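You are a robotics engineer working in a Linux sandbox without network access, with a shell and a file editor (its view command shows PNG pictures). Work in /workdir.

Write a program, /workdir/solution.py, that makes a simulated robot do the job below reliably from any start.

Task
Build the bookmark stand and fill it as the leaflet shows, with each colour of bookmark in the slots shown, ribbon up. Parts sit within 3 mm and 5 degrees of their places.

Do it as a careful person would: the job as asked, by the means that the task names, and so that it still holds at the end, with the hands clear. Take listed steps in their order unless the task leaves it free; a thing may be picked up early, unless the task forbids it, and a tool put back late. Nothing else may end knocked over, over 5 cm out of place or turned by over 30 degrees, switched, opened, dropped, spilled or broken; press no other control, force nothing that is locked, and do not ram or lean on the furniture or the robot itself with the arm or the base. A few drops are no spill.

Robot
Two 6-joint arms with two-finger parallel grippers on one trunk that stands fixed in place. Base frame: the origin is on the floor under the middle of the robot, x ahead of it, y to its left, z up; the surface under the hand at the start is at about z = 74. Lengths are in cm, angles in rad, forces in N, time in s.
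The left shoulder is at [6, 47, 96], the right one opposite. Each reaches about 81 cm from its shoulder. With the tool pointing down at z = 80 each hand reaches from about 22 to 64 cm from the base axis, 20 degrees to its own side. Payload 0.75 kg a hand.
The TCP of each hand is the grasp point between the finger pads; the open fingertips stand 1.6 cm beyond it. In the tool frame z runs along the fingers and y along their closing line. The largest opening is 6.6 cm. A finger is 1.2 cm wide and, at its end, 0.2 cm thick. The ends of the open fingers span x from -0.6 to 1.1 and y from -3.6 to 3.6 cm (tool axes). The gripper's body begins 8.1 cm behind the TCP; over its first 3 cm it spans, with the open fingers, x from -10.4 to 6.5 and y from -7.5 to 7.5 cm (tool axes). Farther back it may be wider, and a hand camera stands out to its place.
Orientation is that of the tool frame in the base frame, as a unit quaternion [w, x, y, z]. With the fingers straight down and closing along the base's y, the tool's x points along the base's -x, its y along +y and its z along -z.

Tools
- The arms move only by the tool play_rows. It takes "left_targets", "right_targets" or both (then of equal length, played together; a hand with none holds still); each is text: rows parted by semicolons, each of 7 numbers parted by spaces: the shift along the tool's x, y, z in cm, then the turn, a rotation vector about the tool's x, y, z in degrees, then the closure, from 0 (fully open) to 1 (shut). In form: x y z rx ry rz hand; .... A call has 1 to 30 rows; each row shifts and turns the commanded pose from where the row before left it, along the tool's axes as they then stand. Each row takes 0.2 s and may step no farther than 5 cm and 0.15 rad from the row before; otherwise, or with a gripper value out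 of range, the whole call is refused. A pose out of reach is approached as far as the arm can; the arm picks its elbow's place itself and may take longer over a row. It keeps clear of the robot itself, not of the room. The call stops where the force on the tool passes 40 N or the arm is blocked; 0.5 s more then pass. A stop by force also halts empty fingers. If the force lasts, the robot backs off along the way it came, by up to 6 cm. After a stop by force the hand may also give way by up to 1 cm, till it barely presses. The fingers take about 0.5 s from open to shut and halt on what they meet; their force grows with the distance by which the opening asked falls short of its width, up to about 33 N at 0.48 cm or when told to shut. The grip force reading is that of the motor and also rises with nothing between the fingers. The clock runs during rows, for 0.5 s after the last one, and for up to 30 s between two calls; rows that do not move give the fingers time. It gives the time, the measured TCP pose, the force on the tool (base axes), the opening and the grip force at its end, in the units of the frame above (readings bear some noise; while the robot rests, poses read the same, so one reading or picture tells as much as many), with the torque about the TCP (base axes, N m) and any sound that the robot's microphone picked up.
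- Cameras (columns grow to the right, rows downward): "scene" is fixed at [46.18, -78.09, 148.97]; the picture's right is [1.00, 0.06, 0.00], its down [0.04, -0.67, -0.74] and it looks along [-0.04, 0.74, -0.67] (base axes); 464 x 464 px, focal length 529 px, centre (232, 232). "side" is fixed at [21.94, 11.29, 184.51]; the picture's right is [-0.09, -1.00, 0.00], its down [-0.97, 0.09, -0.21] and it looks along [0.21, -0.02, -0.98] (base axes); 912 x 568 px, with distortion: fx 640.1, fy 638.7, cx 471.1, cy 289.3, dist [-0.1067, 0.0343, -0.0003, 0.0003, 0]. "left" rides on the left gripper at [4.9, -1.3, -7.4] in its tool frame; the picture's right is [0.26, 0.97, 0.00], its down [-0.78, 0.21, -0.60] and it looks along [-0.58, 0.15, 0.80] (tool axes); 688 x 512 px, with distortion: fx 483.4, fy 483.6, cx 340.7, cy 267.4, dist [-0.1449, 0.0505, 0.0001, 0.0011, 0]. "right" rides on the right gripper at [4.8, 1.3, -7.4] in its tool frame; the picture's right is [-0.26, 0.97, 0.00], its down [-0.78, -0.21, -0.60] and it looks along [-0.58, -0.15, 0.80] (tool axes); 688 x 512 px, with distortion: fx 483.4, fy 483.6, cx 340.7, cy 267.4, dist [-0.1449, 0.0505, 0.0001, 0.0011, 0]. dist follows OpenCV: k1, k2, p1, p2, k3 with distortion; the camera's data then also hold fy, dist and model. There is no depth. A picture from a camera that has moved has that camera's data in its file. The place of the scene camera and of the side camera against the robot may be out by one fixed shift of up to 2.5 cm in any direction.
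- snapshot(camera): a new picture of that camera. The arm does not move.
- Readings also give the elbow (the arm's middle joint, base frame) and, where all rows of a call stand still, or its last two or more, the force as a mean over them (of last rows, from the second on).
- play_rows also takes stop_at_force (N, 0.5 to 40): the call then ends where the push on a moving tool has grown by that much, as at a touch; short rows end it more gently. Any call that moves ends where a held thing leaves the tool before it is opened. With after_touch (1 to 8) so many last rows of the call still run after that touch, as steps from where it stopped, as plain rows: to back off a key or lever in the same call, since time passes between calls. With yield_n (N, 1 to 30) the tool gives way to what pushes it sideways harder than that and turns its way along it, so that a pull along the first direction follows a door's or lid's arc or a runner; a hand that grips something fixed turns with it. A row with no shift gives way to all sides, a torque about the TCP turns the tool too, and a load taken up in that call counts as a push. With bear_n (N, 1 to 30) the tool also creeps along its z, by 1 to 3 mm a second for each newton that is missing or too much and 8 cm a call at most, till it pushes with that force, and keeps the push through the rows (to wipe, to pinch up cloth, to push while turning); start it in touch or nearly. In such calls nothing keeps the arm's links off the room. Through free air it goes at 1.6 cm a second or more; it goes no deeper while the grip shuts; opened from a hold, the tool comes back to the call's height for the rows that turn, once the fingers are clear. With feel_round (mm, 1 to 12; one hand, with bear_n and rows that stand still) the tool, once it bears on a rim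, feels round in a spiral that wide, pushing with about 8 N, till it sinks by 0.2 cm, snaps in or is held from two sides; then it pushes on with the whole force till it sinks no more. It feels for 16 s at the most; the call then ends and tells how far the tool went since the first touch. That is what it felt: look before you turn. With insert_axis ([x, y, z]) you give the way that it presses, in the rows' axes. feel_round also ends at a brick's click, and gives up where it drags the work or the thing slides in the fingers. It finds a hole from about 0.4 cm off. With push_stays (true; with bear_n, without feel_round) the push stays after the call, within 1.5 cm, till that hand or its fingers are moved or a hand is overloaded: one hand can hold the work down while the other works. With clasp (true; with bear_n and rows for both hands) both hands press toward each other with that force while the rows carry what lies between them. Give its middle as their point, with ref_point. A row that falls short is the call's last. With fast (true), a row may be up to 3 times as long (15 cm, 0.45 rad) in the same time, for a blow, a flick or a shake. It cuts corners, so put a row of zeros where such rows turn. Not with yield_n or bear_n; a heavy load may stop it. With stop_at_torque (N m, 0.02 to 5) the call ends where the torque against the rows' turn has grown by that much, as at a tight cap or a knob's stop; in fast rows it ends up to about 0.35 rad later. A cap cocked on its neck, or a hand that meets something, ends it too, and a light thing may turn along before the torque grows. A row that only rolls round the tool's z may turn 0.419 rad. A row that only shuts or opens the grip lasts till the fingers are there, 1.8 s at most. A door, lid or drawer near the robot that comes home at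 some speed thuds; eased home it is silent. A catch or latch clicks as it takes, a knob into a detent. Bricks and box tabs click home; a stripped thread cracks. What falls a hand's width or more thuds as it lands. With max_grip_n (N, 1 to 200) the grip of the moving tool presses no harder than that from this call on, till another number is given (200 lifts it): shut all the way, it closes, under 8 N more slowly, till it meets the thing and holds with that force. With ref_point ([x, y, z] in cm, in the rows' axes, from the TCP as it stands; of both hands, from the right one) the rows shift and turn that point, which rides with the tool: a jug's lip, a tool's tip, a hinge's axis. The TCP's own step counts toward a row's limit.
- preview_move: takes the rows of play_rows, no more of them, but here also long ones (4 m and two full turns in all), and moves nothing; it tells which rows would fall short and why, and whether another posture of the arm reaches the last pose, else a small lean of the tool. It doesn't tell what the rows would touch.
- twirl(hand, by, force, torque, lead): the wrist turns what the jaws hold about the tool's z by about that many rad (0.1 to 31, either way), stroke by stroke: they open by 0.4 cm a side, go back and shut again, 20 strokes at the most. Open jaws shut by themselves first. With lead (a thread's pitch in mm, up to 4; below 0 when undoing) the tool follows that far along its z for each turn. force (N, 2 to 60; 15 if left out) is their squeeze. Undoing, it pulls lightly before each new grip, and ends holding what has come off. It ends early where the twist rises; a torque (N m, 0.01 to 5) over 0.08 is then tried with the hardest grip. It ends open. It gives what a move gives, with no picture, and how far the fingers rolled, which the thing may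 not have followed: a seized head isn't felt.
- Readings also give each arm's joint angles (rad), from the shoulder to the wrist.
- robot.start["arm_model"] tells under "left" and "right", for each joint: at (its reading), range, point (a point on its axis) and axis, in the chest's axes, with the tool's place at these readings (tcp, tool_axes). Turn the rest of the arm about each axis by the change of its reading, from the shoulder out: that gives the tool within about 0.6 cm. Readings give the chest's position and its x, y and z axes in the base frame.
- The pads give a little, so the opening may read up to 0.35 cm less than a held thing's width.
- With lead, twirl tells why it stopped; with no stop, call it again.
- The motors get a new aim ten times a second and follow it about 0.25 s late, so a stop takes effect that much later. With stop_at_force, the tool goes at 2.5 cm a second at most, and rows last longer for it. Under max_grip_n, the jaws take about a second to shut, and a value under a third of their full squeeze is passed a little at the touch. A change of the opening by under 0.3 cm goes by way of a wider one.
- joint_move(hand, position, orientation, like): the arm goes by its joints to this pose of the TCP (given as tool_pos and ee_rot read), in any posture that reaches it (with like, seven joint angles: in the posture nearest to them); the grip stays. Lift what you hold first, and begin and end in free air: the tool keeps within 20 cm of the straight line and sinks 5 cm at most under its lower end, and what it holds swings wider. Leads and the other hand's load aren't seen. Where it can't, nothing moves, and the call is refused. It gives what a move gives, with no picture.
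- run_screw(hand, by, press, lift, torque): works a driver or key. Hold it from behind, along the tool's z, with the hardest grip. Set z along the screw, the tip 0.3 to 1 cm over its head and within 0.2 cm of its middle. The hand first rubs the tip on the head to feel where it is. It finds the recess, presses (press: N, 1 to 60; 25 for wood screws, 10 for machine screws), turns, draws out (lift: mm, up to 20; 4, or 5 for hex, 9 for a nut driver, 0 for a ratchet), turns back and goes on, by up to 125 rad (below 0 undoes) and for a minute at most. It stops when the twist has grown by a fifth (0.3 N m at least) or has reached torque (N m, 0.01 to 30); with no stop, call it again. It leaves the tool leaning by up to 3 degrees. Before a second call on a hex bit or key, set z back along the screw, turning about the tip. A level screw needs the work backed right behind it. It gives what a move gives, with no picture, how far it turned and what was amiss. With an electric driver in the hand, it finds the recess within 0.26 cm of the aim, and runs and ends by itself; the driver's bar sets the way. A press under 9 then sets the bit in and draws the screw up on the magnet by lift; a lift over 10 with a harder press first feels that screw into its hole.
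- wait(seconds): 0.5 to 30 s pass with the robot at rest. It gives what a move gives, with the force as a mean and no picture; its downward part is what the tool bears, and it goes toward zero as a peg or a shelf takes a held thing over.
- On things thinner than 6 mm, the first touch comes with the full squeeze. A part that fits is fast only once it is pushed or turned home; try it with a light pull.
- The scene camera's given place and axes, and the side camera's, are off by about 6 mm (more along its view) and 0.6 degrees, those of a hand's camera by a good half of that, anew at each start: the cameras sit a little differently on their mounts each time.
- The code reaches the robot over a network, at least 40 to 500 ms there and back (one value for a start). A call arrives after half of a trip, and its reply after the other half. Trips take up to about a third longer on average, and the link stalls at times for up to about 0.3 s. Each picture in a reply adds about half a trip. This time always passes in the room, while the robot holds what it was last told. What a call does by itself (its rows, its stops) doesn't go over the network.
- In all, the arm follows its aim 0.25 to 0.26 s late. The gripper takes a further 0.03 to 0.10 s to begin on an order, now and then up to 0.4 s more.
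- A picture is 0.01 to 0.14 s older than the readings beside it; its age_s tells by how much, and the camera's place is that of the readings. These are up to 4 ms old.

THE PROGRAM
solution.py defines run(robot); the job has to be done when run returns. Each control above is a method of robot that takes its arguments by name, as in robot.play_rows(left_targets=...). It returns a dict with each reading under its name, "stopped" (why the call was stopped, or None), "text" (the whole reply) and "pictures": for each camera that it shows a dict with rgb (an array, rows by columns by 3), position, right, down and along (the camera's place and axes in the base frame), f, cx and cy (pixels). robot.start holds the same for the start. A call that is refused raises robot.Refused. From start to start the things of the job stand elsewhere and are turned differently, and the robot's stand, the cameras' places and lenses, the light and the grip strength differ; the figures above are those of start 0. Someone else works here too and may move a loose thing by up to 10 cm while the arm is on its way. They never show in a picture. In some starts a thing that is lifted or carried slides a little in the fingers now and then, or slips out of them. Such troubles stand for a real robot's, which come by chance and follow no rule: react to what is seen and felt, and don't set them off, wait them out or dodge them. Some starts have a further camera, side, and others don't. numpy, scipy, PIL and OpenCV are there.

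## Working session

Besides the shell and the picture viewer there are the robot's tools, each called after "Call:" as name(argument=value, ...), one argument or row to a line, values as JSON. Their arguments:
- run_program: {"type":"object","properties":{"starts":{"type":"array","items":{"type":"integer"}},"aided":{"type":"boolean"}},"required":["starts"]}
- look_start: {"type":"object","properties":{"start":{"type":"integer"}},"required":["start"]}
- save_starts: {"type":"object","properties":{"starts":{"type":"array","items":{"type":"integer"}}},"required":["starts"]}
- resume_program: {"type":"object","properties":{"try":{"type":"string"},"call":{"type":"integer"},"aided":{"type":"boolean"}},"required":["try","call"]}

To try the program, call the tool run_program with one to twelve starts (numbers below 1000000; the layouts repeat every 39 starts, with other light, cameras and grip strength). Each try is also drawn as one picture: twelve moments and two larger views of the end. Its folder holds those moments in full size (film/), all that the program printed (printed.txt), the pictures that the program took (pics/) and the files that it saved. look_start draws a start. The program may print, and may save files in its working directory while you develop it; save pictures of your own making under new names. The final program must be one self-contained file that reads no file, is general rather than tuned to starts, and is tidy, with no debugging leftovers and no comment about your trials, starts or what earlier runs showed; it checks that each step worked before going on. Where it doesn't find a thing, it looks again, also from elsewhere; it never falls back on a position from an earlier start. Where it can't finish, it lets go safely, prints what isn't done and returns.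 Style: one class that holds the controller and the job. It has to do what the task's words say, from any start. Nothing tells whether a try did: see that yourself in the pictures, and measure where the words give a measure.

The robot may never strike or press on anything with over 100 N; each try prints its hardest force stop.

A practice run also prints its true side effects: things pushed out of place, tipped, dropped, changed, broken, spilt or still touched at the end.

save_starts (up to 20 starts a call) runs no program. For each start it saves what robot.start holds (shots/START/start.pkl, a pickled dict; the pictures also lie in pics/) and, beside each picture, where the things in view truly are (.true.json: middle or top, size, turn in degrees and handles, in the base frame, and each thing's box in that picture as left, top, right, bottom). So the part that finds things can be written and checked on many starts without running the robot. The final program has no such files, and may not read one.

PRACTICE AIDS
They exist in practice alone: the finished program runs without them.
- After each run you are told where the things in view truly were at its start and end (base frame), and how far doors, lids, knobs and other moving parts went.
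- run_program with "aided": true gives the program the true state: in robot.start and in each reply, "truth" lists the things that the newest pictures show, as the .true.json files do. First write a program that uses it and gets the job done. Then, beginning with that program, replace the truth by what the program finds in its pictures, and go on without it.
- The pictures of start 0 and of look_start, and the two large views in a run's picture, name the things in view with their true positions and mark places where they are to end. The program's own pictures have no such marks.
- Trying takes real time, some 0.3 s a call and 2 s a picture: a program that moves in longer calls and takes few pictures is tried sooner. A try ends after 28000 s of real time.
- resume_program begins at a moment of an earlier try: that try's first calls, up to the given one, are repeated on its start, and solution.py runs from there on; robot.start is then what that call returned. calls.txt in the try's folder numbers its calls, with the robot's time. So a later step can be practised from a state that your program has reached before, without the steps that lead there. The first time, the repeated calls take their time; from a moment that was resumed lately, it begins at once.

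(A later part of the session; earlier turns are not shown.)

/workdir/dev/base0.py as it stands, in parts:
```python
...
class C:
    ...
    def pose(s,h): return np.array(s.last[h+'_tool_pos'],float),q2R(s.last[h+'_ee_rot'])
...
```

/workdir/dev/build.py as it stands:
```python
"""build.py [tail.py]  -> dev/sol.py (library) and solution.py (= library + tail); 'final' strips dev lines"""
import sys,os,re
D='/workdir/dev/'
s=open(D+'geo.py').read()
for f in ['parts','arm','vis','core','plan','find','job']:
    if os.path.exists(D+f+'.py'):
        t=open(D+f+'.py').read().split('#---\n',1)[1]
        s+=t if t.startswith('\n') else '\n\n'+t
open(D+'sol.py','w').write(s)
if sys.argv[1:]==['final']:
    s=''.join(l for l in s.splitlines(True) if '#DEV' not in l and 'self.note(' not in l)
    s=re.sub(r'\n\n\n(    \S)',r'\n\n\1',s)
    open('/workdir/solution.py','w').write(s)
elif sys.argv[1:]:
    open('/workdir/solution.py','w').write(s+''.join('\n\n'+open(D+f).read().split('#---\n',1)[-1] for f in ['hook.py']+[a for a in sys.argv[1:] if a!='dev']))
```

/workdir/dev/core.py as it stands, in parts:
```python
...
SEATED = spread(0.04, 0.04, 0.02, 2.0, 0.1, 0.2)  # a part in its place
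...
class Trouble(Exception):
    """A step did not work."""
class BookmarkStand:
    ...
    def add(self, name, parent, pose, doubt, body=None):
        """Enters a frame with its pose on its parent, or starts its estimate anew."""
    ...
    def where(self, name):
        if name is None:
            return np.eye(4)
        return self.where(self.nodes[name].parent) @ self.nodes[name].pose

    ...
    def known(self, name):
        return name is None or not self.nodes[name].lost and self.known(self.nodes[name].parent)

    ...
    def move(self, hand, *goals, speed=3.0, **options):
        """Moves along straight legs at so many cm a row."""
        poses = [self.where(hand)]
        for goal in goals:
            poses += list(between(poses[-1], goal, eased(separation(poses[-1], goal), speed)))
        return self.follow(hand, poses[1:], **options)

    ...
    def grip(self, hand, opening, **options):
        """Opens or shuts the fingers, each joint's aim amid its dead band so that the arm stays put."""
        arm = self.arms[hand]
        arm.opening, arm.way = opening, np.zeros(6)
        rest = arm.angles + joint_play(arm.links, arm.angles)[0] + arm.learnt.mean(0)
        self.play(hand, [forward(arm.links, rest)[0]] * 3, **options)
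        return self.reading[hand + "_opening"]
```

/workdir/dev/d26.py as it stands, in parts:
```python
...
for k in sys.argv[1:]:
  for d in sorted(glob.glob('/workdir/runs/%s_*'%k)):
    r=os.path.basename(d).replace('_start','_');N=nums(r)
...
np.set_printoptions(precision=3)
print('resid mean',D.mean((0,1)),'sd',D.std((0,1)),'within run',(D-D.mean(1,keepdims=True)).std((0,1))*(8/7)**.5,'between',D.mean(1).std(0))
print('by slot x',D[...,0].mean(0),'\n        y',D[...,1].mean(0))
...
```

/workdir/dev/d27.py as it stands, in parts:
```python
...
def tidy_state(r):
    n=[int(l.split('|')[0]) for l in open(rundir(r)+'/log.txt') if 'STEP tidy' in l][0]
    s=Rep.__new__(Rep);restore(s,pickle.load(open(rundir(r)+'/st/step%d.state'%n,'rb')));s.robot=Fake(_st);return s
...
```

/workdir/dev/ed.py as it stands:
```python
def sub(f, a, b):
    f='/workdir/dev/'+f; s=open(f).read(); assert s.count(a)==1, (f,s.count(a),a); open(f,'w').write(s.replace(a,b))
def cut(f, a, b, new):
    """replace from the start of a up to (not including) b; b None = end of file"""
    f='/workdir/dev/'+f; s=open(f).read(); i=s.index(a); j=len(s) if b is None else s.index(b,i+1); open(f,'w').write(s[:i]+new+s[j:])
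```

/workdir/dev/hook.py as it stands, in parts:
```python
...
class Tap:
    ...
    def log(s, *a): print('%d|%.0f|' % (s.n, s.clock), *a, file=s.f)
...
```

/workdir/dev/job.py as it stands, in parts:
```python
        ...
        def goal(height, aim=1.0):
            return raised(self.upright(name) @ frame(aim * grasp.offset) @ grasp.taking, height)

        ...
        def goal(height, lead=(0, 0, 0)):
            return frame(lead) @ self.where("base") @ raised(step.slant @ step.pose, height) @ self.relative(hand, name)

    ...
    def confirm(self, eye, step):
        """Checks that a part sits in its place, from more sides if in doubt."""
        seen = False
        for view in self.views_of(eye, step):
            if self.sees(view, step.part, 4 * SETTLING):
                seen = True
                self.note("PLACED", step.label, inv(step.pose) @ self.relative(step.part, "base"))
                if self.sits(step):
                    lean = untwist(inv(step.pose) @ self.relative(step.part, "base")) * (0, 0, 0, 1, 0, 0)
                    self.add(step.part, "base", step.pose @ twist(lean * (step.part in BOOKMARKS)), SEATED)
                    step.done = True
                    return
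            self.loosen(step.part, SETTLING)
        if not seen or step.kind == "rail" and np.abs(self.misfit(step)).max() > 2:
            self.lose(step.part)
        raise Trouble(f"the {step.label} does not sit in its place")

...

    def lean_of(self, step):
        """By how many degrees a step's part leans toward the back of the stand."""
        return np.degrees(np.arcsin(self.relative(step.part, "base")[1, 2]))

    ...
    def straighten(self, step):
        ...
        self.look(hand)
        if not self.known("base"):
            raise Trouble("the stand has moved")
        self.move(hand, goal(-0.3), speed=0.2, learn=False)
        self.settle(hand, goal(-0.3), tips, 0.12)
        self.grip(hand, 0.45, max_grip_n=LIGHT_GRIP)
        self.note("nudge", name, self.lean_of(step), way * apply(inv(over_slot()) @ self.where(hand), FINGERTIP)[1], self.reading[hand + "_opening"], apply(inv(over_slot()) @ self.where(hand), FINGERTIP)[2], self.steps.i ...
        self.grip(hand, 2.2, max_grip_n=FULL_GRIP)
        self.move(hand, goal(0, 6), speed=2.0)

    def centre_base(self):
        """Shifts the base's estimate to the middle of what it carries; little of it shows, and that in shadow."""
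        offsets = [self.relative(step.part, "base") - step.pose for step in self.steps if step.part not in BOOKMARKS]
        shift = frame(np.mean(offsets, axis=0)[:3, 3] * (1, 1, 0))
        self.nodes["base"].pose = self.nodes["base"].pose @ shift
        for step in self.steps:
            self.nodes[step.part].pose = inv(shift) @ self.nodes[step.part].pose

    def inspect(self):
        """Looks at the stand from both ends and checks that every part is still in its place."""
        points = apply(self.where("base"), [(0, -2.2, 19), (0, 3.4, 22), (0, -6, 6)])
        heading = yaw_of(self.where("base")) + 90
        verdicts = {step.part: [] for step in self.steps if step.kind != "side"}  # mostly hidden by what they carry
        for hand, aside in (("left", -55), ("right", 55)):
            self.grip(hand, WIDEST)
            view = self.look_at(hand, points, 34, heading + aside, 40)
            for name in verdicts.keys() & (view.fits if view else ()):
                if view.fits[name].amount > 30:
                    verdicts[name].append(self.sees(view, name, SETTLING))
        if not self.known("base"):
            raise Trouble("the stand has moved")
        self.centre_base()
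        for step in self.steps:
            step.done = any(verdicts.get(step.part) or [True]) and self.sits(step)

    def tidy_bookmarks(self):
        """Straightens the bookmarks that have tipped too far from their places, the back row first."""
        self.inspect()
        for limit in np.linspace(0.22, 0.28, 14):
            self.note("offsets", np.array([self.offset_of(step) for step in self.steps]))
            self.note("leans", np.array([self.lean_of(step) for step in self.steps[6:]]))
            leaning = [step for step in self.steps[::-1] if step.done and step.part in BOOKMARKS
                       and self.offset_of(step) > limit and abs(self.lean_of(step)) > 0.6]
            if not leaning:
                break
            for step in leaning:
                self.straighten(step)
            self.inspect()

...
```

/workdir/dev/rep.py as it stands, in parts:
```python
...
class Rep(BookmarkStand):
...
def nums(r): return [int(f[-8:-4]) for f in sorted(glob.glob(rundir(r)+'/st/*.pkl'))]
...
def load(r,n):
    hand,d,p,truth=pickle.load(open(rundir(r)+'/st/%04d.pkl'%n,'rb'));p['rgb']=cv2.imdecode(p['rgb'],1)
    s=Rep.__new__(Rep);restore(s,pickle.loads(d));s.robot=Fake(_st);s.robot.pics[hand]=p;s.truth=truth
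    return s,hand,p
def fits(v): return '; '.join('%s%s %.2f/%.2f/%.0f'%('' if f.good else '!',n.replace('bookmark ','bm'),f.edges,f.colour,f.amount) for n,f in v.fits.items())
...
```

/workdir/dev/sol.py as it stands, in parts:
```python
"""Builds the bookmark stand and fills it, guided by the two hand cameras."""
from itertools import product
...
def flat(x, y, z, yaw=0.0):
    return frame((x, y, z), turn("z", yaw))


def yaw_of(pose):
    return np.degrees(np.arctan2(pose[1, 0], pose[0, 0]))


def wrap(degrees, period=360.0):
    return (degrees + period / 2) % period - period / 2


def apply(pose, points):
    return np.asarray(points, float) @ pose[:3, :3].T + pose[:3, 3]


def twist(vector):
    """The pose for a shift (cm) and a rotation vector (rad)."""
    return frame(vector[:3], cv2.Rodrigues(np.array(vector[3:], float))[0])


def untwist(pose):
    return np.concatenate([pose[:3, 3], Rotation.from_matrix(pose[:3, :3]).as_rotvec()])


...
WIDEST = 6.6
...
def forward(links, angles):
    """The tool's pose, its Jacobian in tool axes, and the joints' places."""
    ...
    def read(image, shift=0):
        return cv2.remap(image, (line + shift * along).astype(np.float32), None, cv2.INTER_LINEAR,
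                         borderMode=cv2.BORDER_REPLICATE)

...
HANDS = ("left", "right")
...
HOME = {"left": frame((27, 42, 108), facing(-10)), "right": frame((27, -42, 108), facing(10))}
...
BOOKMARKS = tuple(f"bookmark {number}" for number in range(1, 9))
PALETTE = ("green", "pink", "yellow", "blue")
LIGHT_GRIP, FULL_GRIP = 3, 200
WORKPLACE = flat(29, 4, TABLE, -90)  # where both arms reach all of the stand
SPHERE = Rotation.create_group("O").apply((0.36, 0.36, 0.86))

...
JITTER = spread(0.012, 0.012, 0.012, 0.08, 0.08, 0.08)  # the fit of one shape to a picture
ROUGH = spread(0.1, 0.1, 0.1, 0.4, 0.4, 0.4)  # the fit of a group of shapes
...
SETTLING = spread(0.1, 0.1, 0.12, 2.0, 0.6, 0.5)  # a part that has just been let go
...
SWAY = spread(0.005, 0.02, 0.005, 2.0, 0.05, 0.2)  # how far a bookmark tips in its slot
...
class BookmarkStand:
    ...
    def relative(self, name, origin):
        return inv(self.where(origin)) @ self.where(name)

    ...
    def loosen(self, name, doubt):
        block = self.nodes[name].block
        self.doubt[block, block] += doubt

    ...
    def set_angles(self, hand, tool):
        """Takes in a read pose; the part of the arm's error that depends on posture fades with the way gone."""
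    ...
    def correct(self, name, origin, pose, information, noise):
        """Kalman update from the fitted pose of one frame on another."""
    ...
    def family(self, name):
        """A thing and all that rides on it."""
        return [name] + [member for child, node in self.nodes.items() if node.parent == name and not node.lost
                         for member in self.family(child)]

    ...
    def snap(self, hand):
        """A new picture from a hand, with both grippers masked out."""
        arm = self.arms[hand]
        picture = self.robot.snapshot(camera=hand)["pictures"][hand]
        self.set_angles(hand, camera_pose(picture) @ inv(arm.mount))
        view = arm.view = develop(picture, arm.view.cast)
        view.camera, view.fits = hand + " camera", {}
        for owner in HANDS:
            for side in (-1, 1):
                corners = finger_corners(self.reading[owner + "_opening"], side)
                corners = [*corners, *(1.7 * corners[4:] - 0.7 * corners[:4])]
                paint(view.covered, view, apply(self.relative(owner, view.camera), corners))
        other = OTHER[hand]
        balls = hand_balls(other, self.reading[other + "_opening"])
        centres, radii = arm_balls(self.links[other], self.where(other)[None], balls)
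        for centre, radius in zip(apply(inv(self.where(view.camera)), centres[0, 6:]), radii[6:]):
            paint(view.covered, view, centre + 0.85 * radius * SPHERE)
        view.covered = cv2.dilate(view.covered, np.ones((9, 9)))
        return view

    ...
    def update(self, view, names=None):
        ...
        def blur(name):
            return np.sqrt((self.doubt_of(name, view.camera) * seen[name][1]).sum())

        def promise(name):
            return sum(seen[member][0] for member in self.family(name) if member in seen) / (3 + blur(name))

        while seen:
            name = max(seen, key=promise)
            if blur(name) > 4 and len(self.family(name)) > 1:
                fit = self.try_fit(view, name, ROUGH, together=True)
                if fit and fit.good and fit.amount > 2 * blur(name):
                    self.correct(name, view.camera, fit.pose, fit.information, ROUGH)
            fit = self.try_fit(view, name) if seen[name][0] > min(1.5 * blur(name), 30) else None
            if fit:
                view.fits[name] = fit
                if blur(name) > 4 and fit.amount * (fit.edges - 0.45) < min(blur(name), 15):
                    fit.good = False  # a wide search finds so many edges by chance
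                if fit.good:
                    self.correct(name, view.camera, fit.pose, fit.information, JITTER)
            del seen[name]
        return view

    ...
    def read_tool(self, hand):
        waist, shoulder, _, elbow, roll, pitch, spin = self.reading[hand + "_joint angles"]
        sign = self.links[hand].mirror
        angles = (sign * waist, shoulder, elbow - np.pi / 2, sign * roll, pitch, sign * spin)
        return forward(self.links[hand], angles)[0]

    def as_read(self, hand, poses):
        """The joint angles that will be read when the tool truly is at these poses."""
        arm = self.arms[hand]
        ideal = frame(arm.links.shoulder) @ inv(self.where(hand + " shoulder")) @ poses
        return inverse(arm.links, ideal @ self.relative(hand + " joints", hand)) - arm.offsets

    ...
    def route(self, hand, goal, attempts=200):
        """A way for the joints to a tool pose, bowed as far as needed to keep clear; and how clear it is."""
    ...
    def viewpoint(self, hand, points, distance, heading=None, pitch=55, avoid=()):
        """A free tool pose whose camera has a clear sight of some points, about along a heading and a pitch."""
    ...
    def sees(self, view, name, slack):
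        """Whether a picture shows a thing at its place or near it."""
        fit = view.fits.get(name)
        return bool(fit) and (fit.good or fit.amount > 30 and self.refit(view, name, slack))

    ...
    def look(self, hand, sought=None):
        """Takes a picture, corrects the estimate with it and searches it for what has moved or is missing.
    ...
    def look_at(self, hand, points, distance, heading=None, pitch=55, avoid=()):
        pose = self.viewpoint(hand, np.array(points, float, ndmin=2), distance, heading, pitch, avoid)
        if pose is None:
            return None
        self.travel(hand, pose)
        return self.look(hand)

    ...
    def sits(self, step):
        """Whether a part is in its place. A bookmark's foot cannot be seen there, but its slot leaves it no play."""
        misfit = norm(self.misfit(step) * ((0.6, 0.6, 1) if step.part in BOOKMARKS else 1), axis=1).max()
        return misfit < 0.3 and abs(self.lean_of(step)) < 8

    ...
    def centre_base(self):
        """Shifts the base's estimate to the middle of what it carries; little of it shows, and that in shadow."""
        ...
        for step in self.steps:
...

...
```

```bash
cd /workdir/dev; export OMP_NUM_THREADS=1
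python3 - <<'EOF'
from ed import *
sub('core.py','''        def promise(name):
            return sum(seen[member][0] for member in self.family(name) if member in seen) / (3 + blur(name))

        while seen:
            name = max(seen, key=promise)
''','''        def outline(name):
            return sum(seen[member][0] for member in self.family(name) if member in seen)

        while seen:
            name = max(seen, key=lambda name: outline(name) / (3 + blur(name)))
''')
sub('core.py','''                    self.correct(name, view.camera, fit.pose, fit.information, JITTER)
            del seen[name]''','''                    buried = outline(name) > BURIED * seen[name][0]  # under its load, and in the load's shadow
                    self.correct(name, view.camera, fit.pose, fit.information, ROUGH if buried else JITTER)
            del seen[name]''')
sub('core.py','LIGHT_GRIP, FULL_GRIP = 3, 200\n','LIGHT_GRIP, FULL_GRIP = 3, 200\nBURIED = 12\n')
EOF
python3 build.py
cat > d31.py <<'EOF'
"""sequential replay of the tidy phase of aided runs: d31.py BURIED CENTRE runs.."""
from rep import *
import sol
Rep.loud=False
sol.BURIED=float(sys.argv[1]);CENTRE=int(sys.argv[2]);A=[];refits=0;unseen=0;views=0
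for k in sys.argv[3:]:
  for d in sorted(glob.glob('/workdir/runs/%s_*'%k)):
    r=os.path.basename(d).replace('_start','_');N=nums(r)
    n0=[int(l.split('|')[0]) for l in open(d+'/log.txt') if 'STEP tidy' in l]
    if not n0: continue
    N=[n for n in N if n>n0[0]];s,_,_=load(r,N[0]);t=[];rf=0
    for n in N:
        o,h,p=load(r,n);t.append(o.truth);far=o.reading[h+'_opening']>5
        if not far: continue
        s.reading=o.reading;s.robot.pics[h]=p
        for g in HANDS: s.set_angles(g,HOME[g]) if g==h else 0;s.set_angles(g,o.read_tool(g))
        if h=='left': [s.loosen(b,2*SWAY) for b in BOOKMARKS]
        v=s.look(h);views+=1
        for st in s.steps[2:]:
            if st.part in v.fits and v.fits[st.part].amount>30:
                rf+=(not v.fits[st.part].good) and st.part not in BOOKMARKS;unseen+=not s.sees(v,st.part,SETTLING)
        if h=='right' and CENTRE: s.centre_base()
    b=[x for x in t[-1]+t[-2] if x['name'].endswith('base')][0];yaws=[wrap(b['yaw']+90,180)-90]
    S=np.array([x['centre'] for x in t[-1] if 'side' in x['name']])
    if len(S)==2: v=S[0]-S[1];yaws+=[wrap(np.degrees(np.arctan2(v[1],v[0]))+90,180)-90]*2
    B=inv(flat(*b['centre'][:2],74,np.mean(yaws)));row=[]
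    for st in s.steps[6:]:
        c=apply(st.pose,(0,0,7.7));x=min([x for x in t[-1]+t[-2] if x['name'].endswith(' bookmark')],key=lambda x:norm(apply(B,x['centre'])-c));e=apply(B,x['centre'])-c
        g=apply(s.relative(st.part,'base'),(0,0,7.7))-c;row.append(g[:2]-e[:2])
    A.append(row);refits+=rf
D=np.array(A);np.set_printoptions(precision=3)
print(sys.argv[1:3],'n',len(D),'views',views,'refits',refits,'unseen',unseen,'resid mean',D.mean((0,1)),'sd',D.std((0,1)),'between',D.mean(1).std(0),'max run',np.abs(D.mean(1)).max(0),'last two',D.mean(1)[-2:,1])
EOF
(python3 d31.py 1e9 0 038 039 041 043; python3 d31.py 1e9 1 038 039 041 043) > o1.txt 2>&1 & (python3 d31.py 12 0 038 039 041 043; python3 d31.py 12 1 038 039 041 043) > o2.txt 2>&1; wait; cat o1.txt o2.txt
```

```text
['1e9', '0'] n 38 views 288 refits 33 unseen 6 resid mean [0.033 0.002] sd [0.055 0.052] between [0.043 0.039] max run [0.136 0.104] last two [0.097 0.047]
['1e9', '1'] n 38 views 288 refits 32 unseen 8 resid mean [ 0.036 -0.015] sd [0.054 0.051] between [0.041 0.037] max run [0.119 0.098] last two [ 0.065 -0.013]
['12', '0'] n 38 views 288 refits 9 unseen 12 resid mean [ 0.034 -0.007] sd [0.055 0.049] between [0.043 0.036] max run [0.137 0.108] last two [ 0.049 -0.029]
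['12', '1'] n 38 views 288 refits 9 unseen 9 resid mean [ 0.036 -0.017] sd [0.055 0.049] between [0.042 0.036] max run [0.121 0.1  ] last two [ 0.043 -0.042]
```

```bash
cd /workdir/dev; export OMP_NUM_THREADS=1; python3 - <<'EOF'
s=open('d31.py').read()
s=s.replace("unseen+=not s.sees(v,st.part,SETTLING)","f=v.fits[st.part];ok=s.sees(v,st.part,SETTLING);unseen+=not ok;V.setdefault(st.label,[]).append(ok)\n                if not ok: print(r,n,h,st.label,'e%.2f c%.2f w%.2f a%.0f su%.1f'%(f.edges,f.colour,f.weakest,f.amount,f.surprise))")
s=s.replace("        if h=='left': [s.loosen","        if h=='left': V={};[s.loosen")
s=s.replace("        if h=='right' and CENTRE","        if h=='right' and not all(map(any,V.values())): print('   ONLY NEG',r,n,[k for k in V if not any(V[k])])\n        if h=='right' and not all(map(s.sits,s.steps)): print('   NOT SITS',r,n,[k.label for k in s.steps if not s.sits(k)])\n        if h=='right' and CENTRE")
open('d31.py','w').write(s)
EOF
python3 d31.py 1e9 0 038 039 041 043 > o1.txt 2>&1 & python3 d31.py 12 0 038 039 041 043 > o2.txt 2>&1; wait; cat o1.txt o2.txt
```

```text
038_103 514 left pink bookmark of the front row e0.65 c0.13 w0.47 a75 su0.2
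038_113 436 right green bookmark of the front row e0.47 c0.79 w0.42 a59 su0.2
039_121 517 left yellow bookmark of the front row e0.55 c0.23 w0.43 a84 su0.2
039_121 588 left yellow bookmark of the front row e0.58 c0.20 w0.52 a86 su1.7
039_121 605 left yellow bookmark of the front row e0.51 c0.17 w0.34 a85 su0.3
039_121 645 left yellow bookmark of the front row e0.53 c0.19 w0.40 a88 su0.3
['1e9', '0'] n 38 views 288 refits 33 unseen 6 resid mean [0.033 0.002] sd [0.055 0.052] between [0.043 0.039] max run [0.136 0.104] last two [0.097 0.047]
038_103 514 left back rail e0.60 c0.20 w0.57 a87 su0.4
038_103 514 left pink bookmark of the front row e0.64 c0.13 w0.43 a75 su0.2
038_103 565 left back board e0.60 c0.22 w0.51 a35 su0.4
038_113 436 right green bookmark of the front row e0.48 c0.79 w0.43 a59 su0.3
039_114 467 left pink bookmark of the back row e0.56 c0.97 w0.34 a72 su0.6
039_121 517 left yellow bookmark of the front row e0.55 c0.23 w0.43 a84 su0.2
039_121 588 left yellow bookmark of the front row e0.57 c0.20 w0.47 a86 su1.7
039_121 605 left yellow bookmark of the front row e0.52 c0.17 w0.34 a85 su0.4
039_121 624 left yellow bookmark of the front row e0.59 c0.18 w0.45 a87 su0.2
039_121 645 left yellow bookmark of the front row e0.50 c0.20 w0.40 a88 su0.4
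041_143 503 left pink bookmark of the front row e0.27 c0.86 w0.28 a91 su1.4
041_143 506 right pink bookmark of the front row e0.42 c0.56 w0.34 a77 su0.9
   ONLY NEG 041_143 506 ['pink bookmark of the front row']
['12', '0'] n 38 views 288 refits 9 unseen 12 resid mean [ 0.034 -0.007] sd [0.055 0.049] between [0.043 0.036] max run [0.137 0.108] last two [ 0.049 -0.029]
```

```bash
cd /workdir/dev; export OMP_NUM_THREADS=1; ./lg 041_143 "leans\|nudge\|refit book" | tail -22 | cut -c1-120
```

```text
317 refit bookmark 6 [-.22 .02 .2 -.02 .31 .24] .798 .76
377 refit bookmark 3 [-.24 -0. -.13 .1 .22 -.54] .691 .463
449 refit bookmark 8 [-0. -.01 -.02 .01 -.01 -.18] .638 .502
449 refit bookmark 5 [.01 -0. 0. .23 .11 .12] .592 .49
452 leans [4.73 -4.12 4.97 -1.14 -1.11 -4.83 .1 -.79]
462 nudge bookmark 3 -3.819 -.347 .4 -.043 5
473 nudge bookmark 8 5.033 -.346 .48 .051 2
488 nudge bookmark 5 -2.569 -.328 .58 -.004 1
497 nudge bookmark 7 4.736 -.316 .56 .005 0
506 leans [-.53 4.36 -1.96 -1.27 -1.26 3.36 .11 -.78]
514 nudge bookmark 3 3.352 -.438 .36 .114 5
525 nudge bookmark 8 -1.777 -.296 .4 -.057 2
535 nudge bookmark 5 4.47 -.27 .52 .007 1
544 leans [-.04 -.9 1.39 -1.24 -1.61 -1.08 .07 4.8]
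555 nudge bookmark 4 4.791 -.356 .42 .104 7
565 nudge bookmark 1 -1.614 -.287 .52 .109 4
575 leans [-.07 -.87 1.29 -1.15 2.25 -1.16 .18 -1.85]
586 nudge bookmark 4 -1.852 -.33 .5 -.14 7
597 nudge bookmark 1 2.243 -.346 .46 .037 4
607 leans [-.14 -.92 1.33 -1.26 -1.14 -.91 .24 1.98]
```

```bash
cd /workdir/dev; export OMP_NUM_THREADS=1; python3 - <<'EOF'
from ed import *
sub('core.py','BURIED = 12\n','')
sub('core.py','''buried = outline(name) > BURIED * seen[name][0]  # under its load, and in the load's shadow''','''buried = outline(name) > 12 * seen[name][0]  # what little shows lies in its load's shadow''')
cut('job.py','    def centre_base(self):','    def tidy_bookmarks(self):','''    def inspect(self):
        """Looks at the stand from both ends, and from more angles if a part seems amiss; notes what is in place."""
        points = apply(self.where("base"), [(0, -2.2, 19), (0, 3.4, 22), (0, -6, 6)])
        heading = yaw_of(self.where("base")) + 90
        verdicts = {step.part: [] for step in self.steps if step.kind != "side"}  # the sides are all but hidden
        for aside in (55, 35, 70):
            for hand, way in zip(HANDS, (-1, 1)):
                self.grip(hand, WIDEST)
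                view = self.look_at(hand, points, 34, heading + way * aside, 40)
                for name in verdicts.keys() & (view.fits if view else ()):
                    if view.fits[name].amount > 30:
                        verdicts[name].append(self.sees(view, name, SETTLING))
            if not self.known("base"):
                raise Trouble("the stand has moved")
            for step in self.steps:
                step.done = any(verdicts.get(step.part) or [True]) and self.sits(step)
            if all(step.done for step in self.steps):
                return

''')
sub('job.py','''        self.move(hand, goal(0, 6), speed=2.0)

''','''        self.move(hand, goal(0, 6), speed=2.0)
        self.nodes[name].pose = self.nodes[name].pose @ inv(self.tilt_of(step))
        self.loosen(name, SWAY)

''')
sub('job.py','''                    lean = untwist(inv(step.pose) @ self.relative(step.part, "base")) * (0, 0, 0, 1, 0, 0)
                    self.add(step.part, "base", step.pose @ twist(lean * (step.part in BOOKMARKS)), SEATED)
''','''                    tilt = self.tilt_of(step) if step.part in BOOKMARKS else np.eye(4)
                    self.add(step.part, "base", step.pose @ tilt, SEATED)
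''')
sub('job.py','''    def lean_of(self, step):
''','''    def tilt_of(self, step):
        """The turn about its lower edge by which a step's part is off its place."""
        return twist(untwist(inv(step.pose) @ self.relative(step.part, "base")) * (0, 0, 0, 1, 0, 0))

    def lean_of(self, step):
''')
EOF
python3 build.py; sed -n '/def travel/,/def viewpoint/p' plan.py; sed -n '/def distances/,/def reach/p' plan.py | head -60
```

```text
    def travel(self, hand, goal, speed=4.5):
        """Takes a hand to a pose through free air; the other arm makes way if it must."""
        other = OTHER[hand]
        spare, poses = self.route(hand, goal, 4 if self.held(hand) else 24)
        if spare < 0:
            if not self.held(other) and separation(self.where(other), HOME[other]) > 5:
                other_spare, other_poses = self.route(other, HOME[other])
                if other_spare > -1:
                    self.glide(other, other_poses, speed)
            spare, poses = self.route(hand, goal)
        if spare < -1:
            raise Trouble(f"the {hand} arm finds no free way")
        self.glide(hand, poses, speed)
        if not self.arms[hand].in_step and self.clearance(hand, goal[None])[0] > 0.8:
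            self.renew_command(hand)

    def glide(self, hand, poses, speed):
        links = self.arms[hand].links
        gone = np.cumsum([0] + [separation(a, b) + 1e-6 for a, b in zip(poses, poses[1:])])
        angles = [np.interp(gone[-1] * eased(gone[-1], speed), gone, joint) for joint in inverse(links, poses).T]
        if not self.follow(hand, tool_poses(links, np.transpose(angles))):
            raise Trouble(f"the {hand} arm did not get all the way: {self.reading['stopped'] or 'out of reach'}")

    def viewpoint(self, hand, points, distance, heading=None, pitch=55, avoid=()):
    def distances(self, points, ignore=(), table=True):
        """How far points are from the room and from the things that no hand holds, up to 12 cm."""
        ignore = [*ignore, *map(self.held, HANDS)]
        solids = [(self.where(name), node.shape.low, node.shape.high)
                  for name, node in self.nodes.items() if node.shape and name not in ignore]
        nearest = np.full(points.shape[:-1], 12.0)
        for pose, low, high in solids + self.room()[0 if table else 1:]:
            local = apply(inv(pose), points)
            near = box_distance(local, low.min(0)[None], high.max(0)[None]) < nearest
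            nearest[near] = np.minimum(nearest[near], box_distance(local[near], low, high))
        return nearest

    def load_balls(self, hand):
        name, balls = self.held(hand), hand_balls(hand, self.reading[hand + "_opening"])
        if name is None:
            return balls
        probes = apply(self.relative(name, hand), self.nodes[name].shape.probes)
        return np.vstack([balls, np.c_[probes, np.full(len(probes), 0.3)]])

    def clearance(self, hand, poses, balls=None, ignore=(), other=True):
        """For each tool pose, how far the arm and its load stay from everything else."""
        centres, radii = arm_balls(self.arms[hand].links, poses, self.load_balls(hand) if balls is None else balls)
        free = (self.distances(centres, ignore) - radii).min(1)
        return np.minimum(free, self.arm_gap(OTHER[hand], centres, radii) - 1) if other else free

    def arm_gap(self, hand, centres, radii, poses=()):
        """How far sets of balls stay from an arm, as it stands and in any of some poses."""
        poses = np.array([self.where(hand), *poses])
        others, sizes = arm_balls(self.arms[hand].links, poses, self.load_balls(hand))
        gaps = cdist(centres.reshape(-1, 3), others.reshape(-1, 3)) - np.tile(sizes, len(poses))
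        return (gaps.min(1).reshape(centres.shape[:2]) - radii).min(1)

    def reach(self, hand, poses):
```

```bash
cd /workdir/dev; export OMP_NUM_THREADS=1; python3 - <<'EOF'
s=open('d31.py').read()
s=s.replace("    N=[n for n in N if n>n0[0]]","    NU=[(int(l.split('|')[0]),' '.join(l.split()[2:4])) for l in open(d+'/log.txt') if ' nudge ' in l]\n    N=[n for n in N if n>n0[0]]")
s=s.replace("        s.reading=o.reading;","        while NU and NU[0][0]<n:\n            nm=NU.pop(0)[1];st=[t for t in s.steps if t.part==nm][0];s.nodes[nm].pose=s.nodes[nm].pose@inv(s.tilt_of(st));s.loosen(nm,SWAY);assert abs(s.lean_of(st))<.1\n        s.reading=o.reading;")
open('d31.py','w').write(s)
EOF
python3 d31.py 12 0 038 043 > o1.txt 2>&1 & python3 d31.py 12 0 039 041 > o2.txt 2>&1; wait; cat o1.txt o2.txt
cat > d32.py <<'EOF'
from d27 import *
for r in ('043_152','043_153','041_143'):
    s=tidy_state(r);points = apply(s.where("base"), [(0, -2.2, 19), (0, 3.4, 22), (0, -6, 6)]);heading = yaw_of(s.where("base")) + 90
    for aside in (55,35,70):
        for h,w in zip(HANDS,(-1,1)):
            p=s.viewpoint(h,points,34,heading+w*aside,40)
            print(r,aside,h,None if p is None else (p[:3,3],'route %.1f'%s.route(h,p)[0]))
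            if p is not None: s.set_angles(h,forward(s.arms[h].links,s.as_read(h,p))[0])
EOF
python3 d32.py
```

```text
038_103 514 left back rail e0.60 c0.20 w0.57 a87 su0.4
038_103 514 left pink bookmark of the front row e0.64 c0.13 w0.43 a75 su0.2
038_113 436 right green bookmark of the front row e0.48 c0.79 w0.43 a59 su0.3
['12', '0'] n 14 views 94 refits 4 unseen 3 resid mean [ 0.041 -0.007] sd [0.053 0.049] between [0.037 0.037] max run [0.098 0.109] last two [ 0.045 -0.032]
039_114 467 left pink bookmark of the back row e0.56 c0.97 w0.34 a72 su0.6
039_121 517 left yellow bookmark of the front row e0.55 c0.23 w0.43 a84 su0.2
039_121 588 left yellow bookmark of the front row e0.55 c0.22 w0.52 a86 su0.4
039_121 605 left yellow bookmark of the front row e0.40 c0.18 w0.38 a85 su0.4
039_121 624 left yellow bookmark of the front row e0.59 c0.18 w0.45 a87 su0.2
039_121 645 left yellow bookmark of the front row e0.48 c0.19 w0.37 a88 su0.4
['12', '0'] n 24 views 194 refits 3 unseen 6 resid mean [ 0.031 -0.006] sd [0.057 0.049] between [0.046 0.035] max run [0.136 0.069] last two [-0.026 -0.037]
043_152 55 left (array([ 18.1 ,  18.85, 106.73]), 'route 0.1')
043_152 55 right (array([ 14.79, -11.52, 107.09]), 'route 0.0')
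043_152 35 left (array([ 12.31,  15.26, 107.15]), 'route 3.9')
043_152 35 right (array([ 12.49,  -6.7 , 106.6 ]), 'route 3.9')
043_152 70 left (array([ 20.73,  20.55, 106.98]), 'route 3.9')
043_152 70 right (array([ 21.  , -12.33, 107.62]), 'route 4.0')
043_153 55 left (array([ 18.09,  16.77, 106.94]), 'route 0.5')
043_153 55 right (array([ 17.97, -11.44, 106.39]), 'route 0.2')
043_153 35 left (array([ 13.47,  13.56, 106.18]), 'route 0.5')
043_153 35 right (array([ 14.94,  -8.17, 105.74]), 'route 2.5')
043_153 70 left (array([ 22.7 ,  19.2 , 107.48]), 'route 1.5')
043_153 70 right (array([ 22.23, -13.12, 106.28]), 'route 4.0')
041_143 55 left (array([ 16.95,  20.5 , 106.69]), 'route 0.3')
041_143 55 right (array([ 18.04, -10.73, 107.64]), 'route 0.2')
041_143 35 left (array([ 13.  ,  15.29, 107.56]), 'route 0.7')
041_143 35 right (array([ 12.97,  -6.1 , 105.62]), 'route 3.1')
041_143 70 left (array([ 20.21,  20.77, 108.16]), 'route 3.1')
041_143 70 right (array([ 22.47, -13.38, 107.1 ]), 'route 4.0')
```

```bash
cd /workdir/dev; python3 build.py dev
```

```text
(no output)
```

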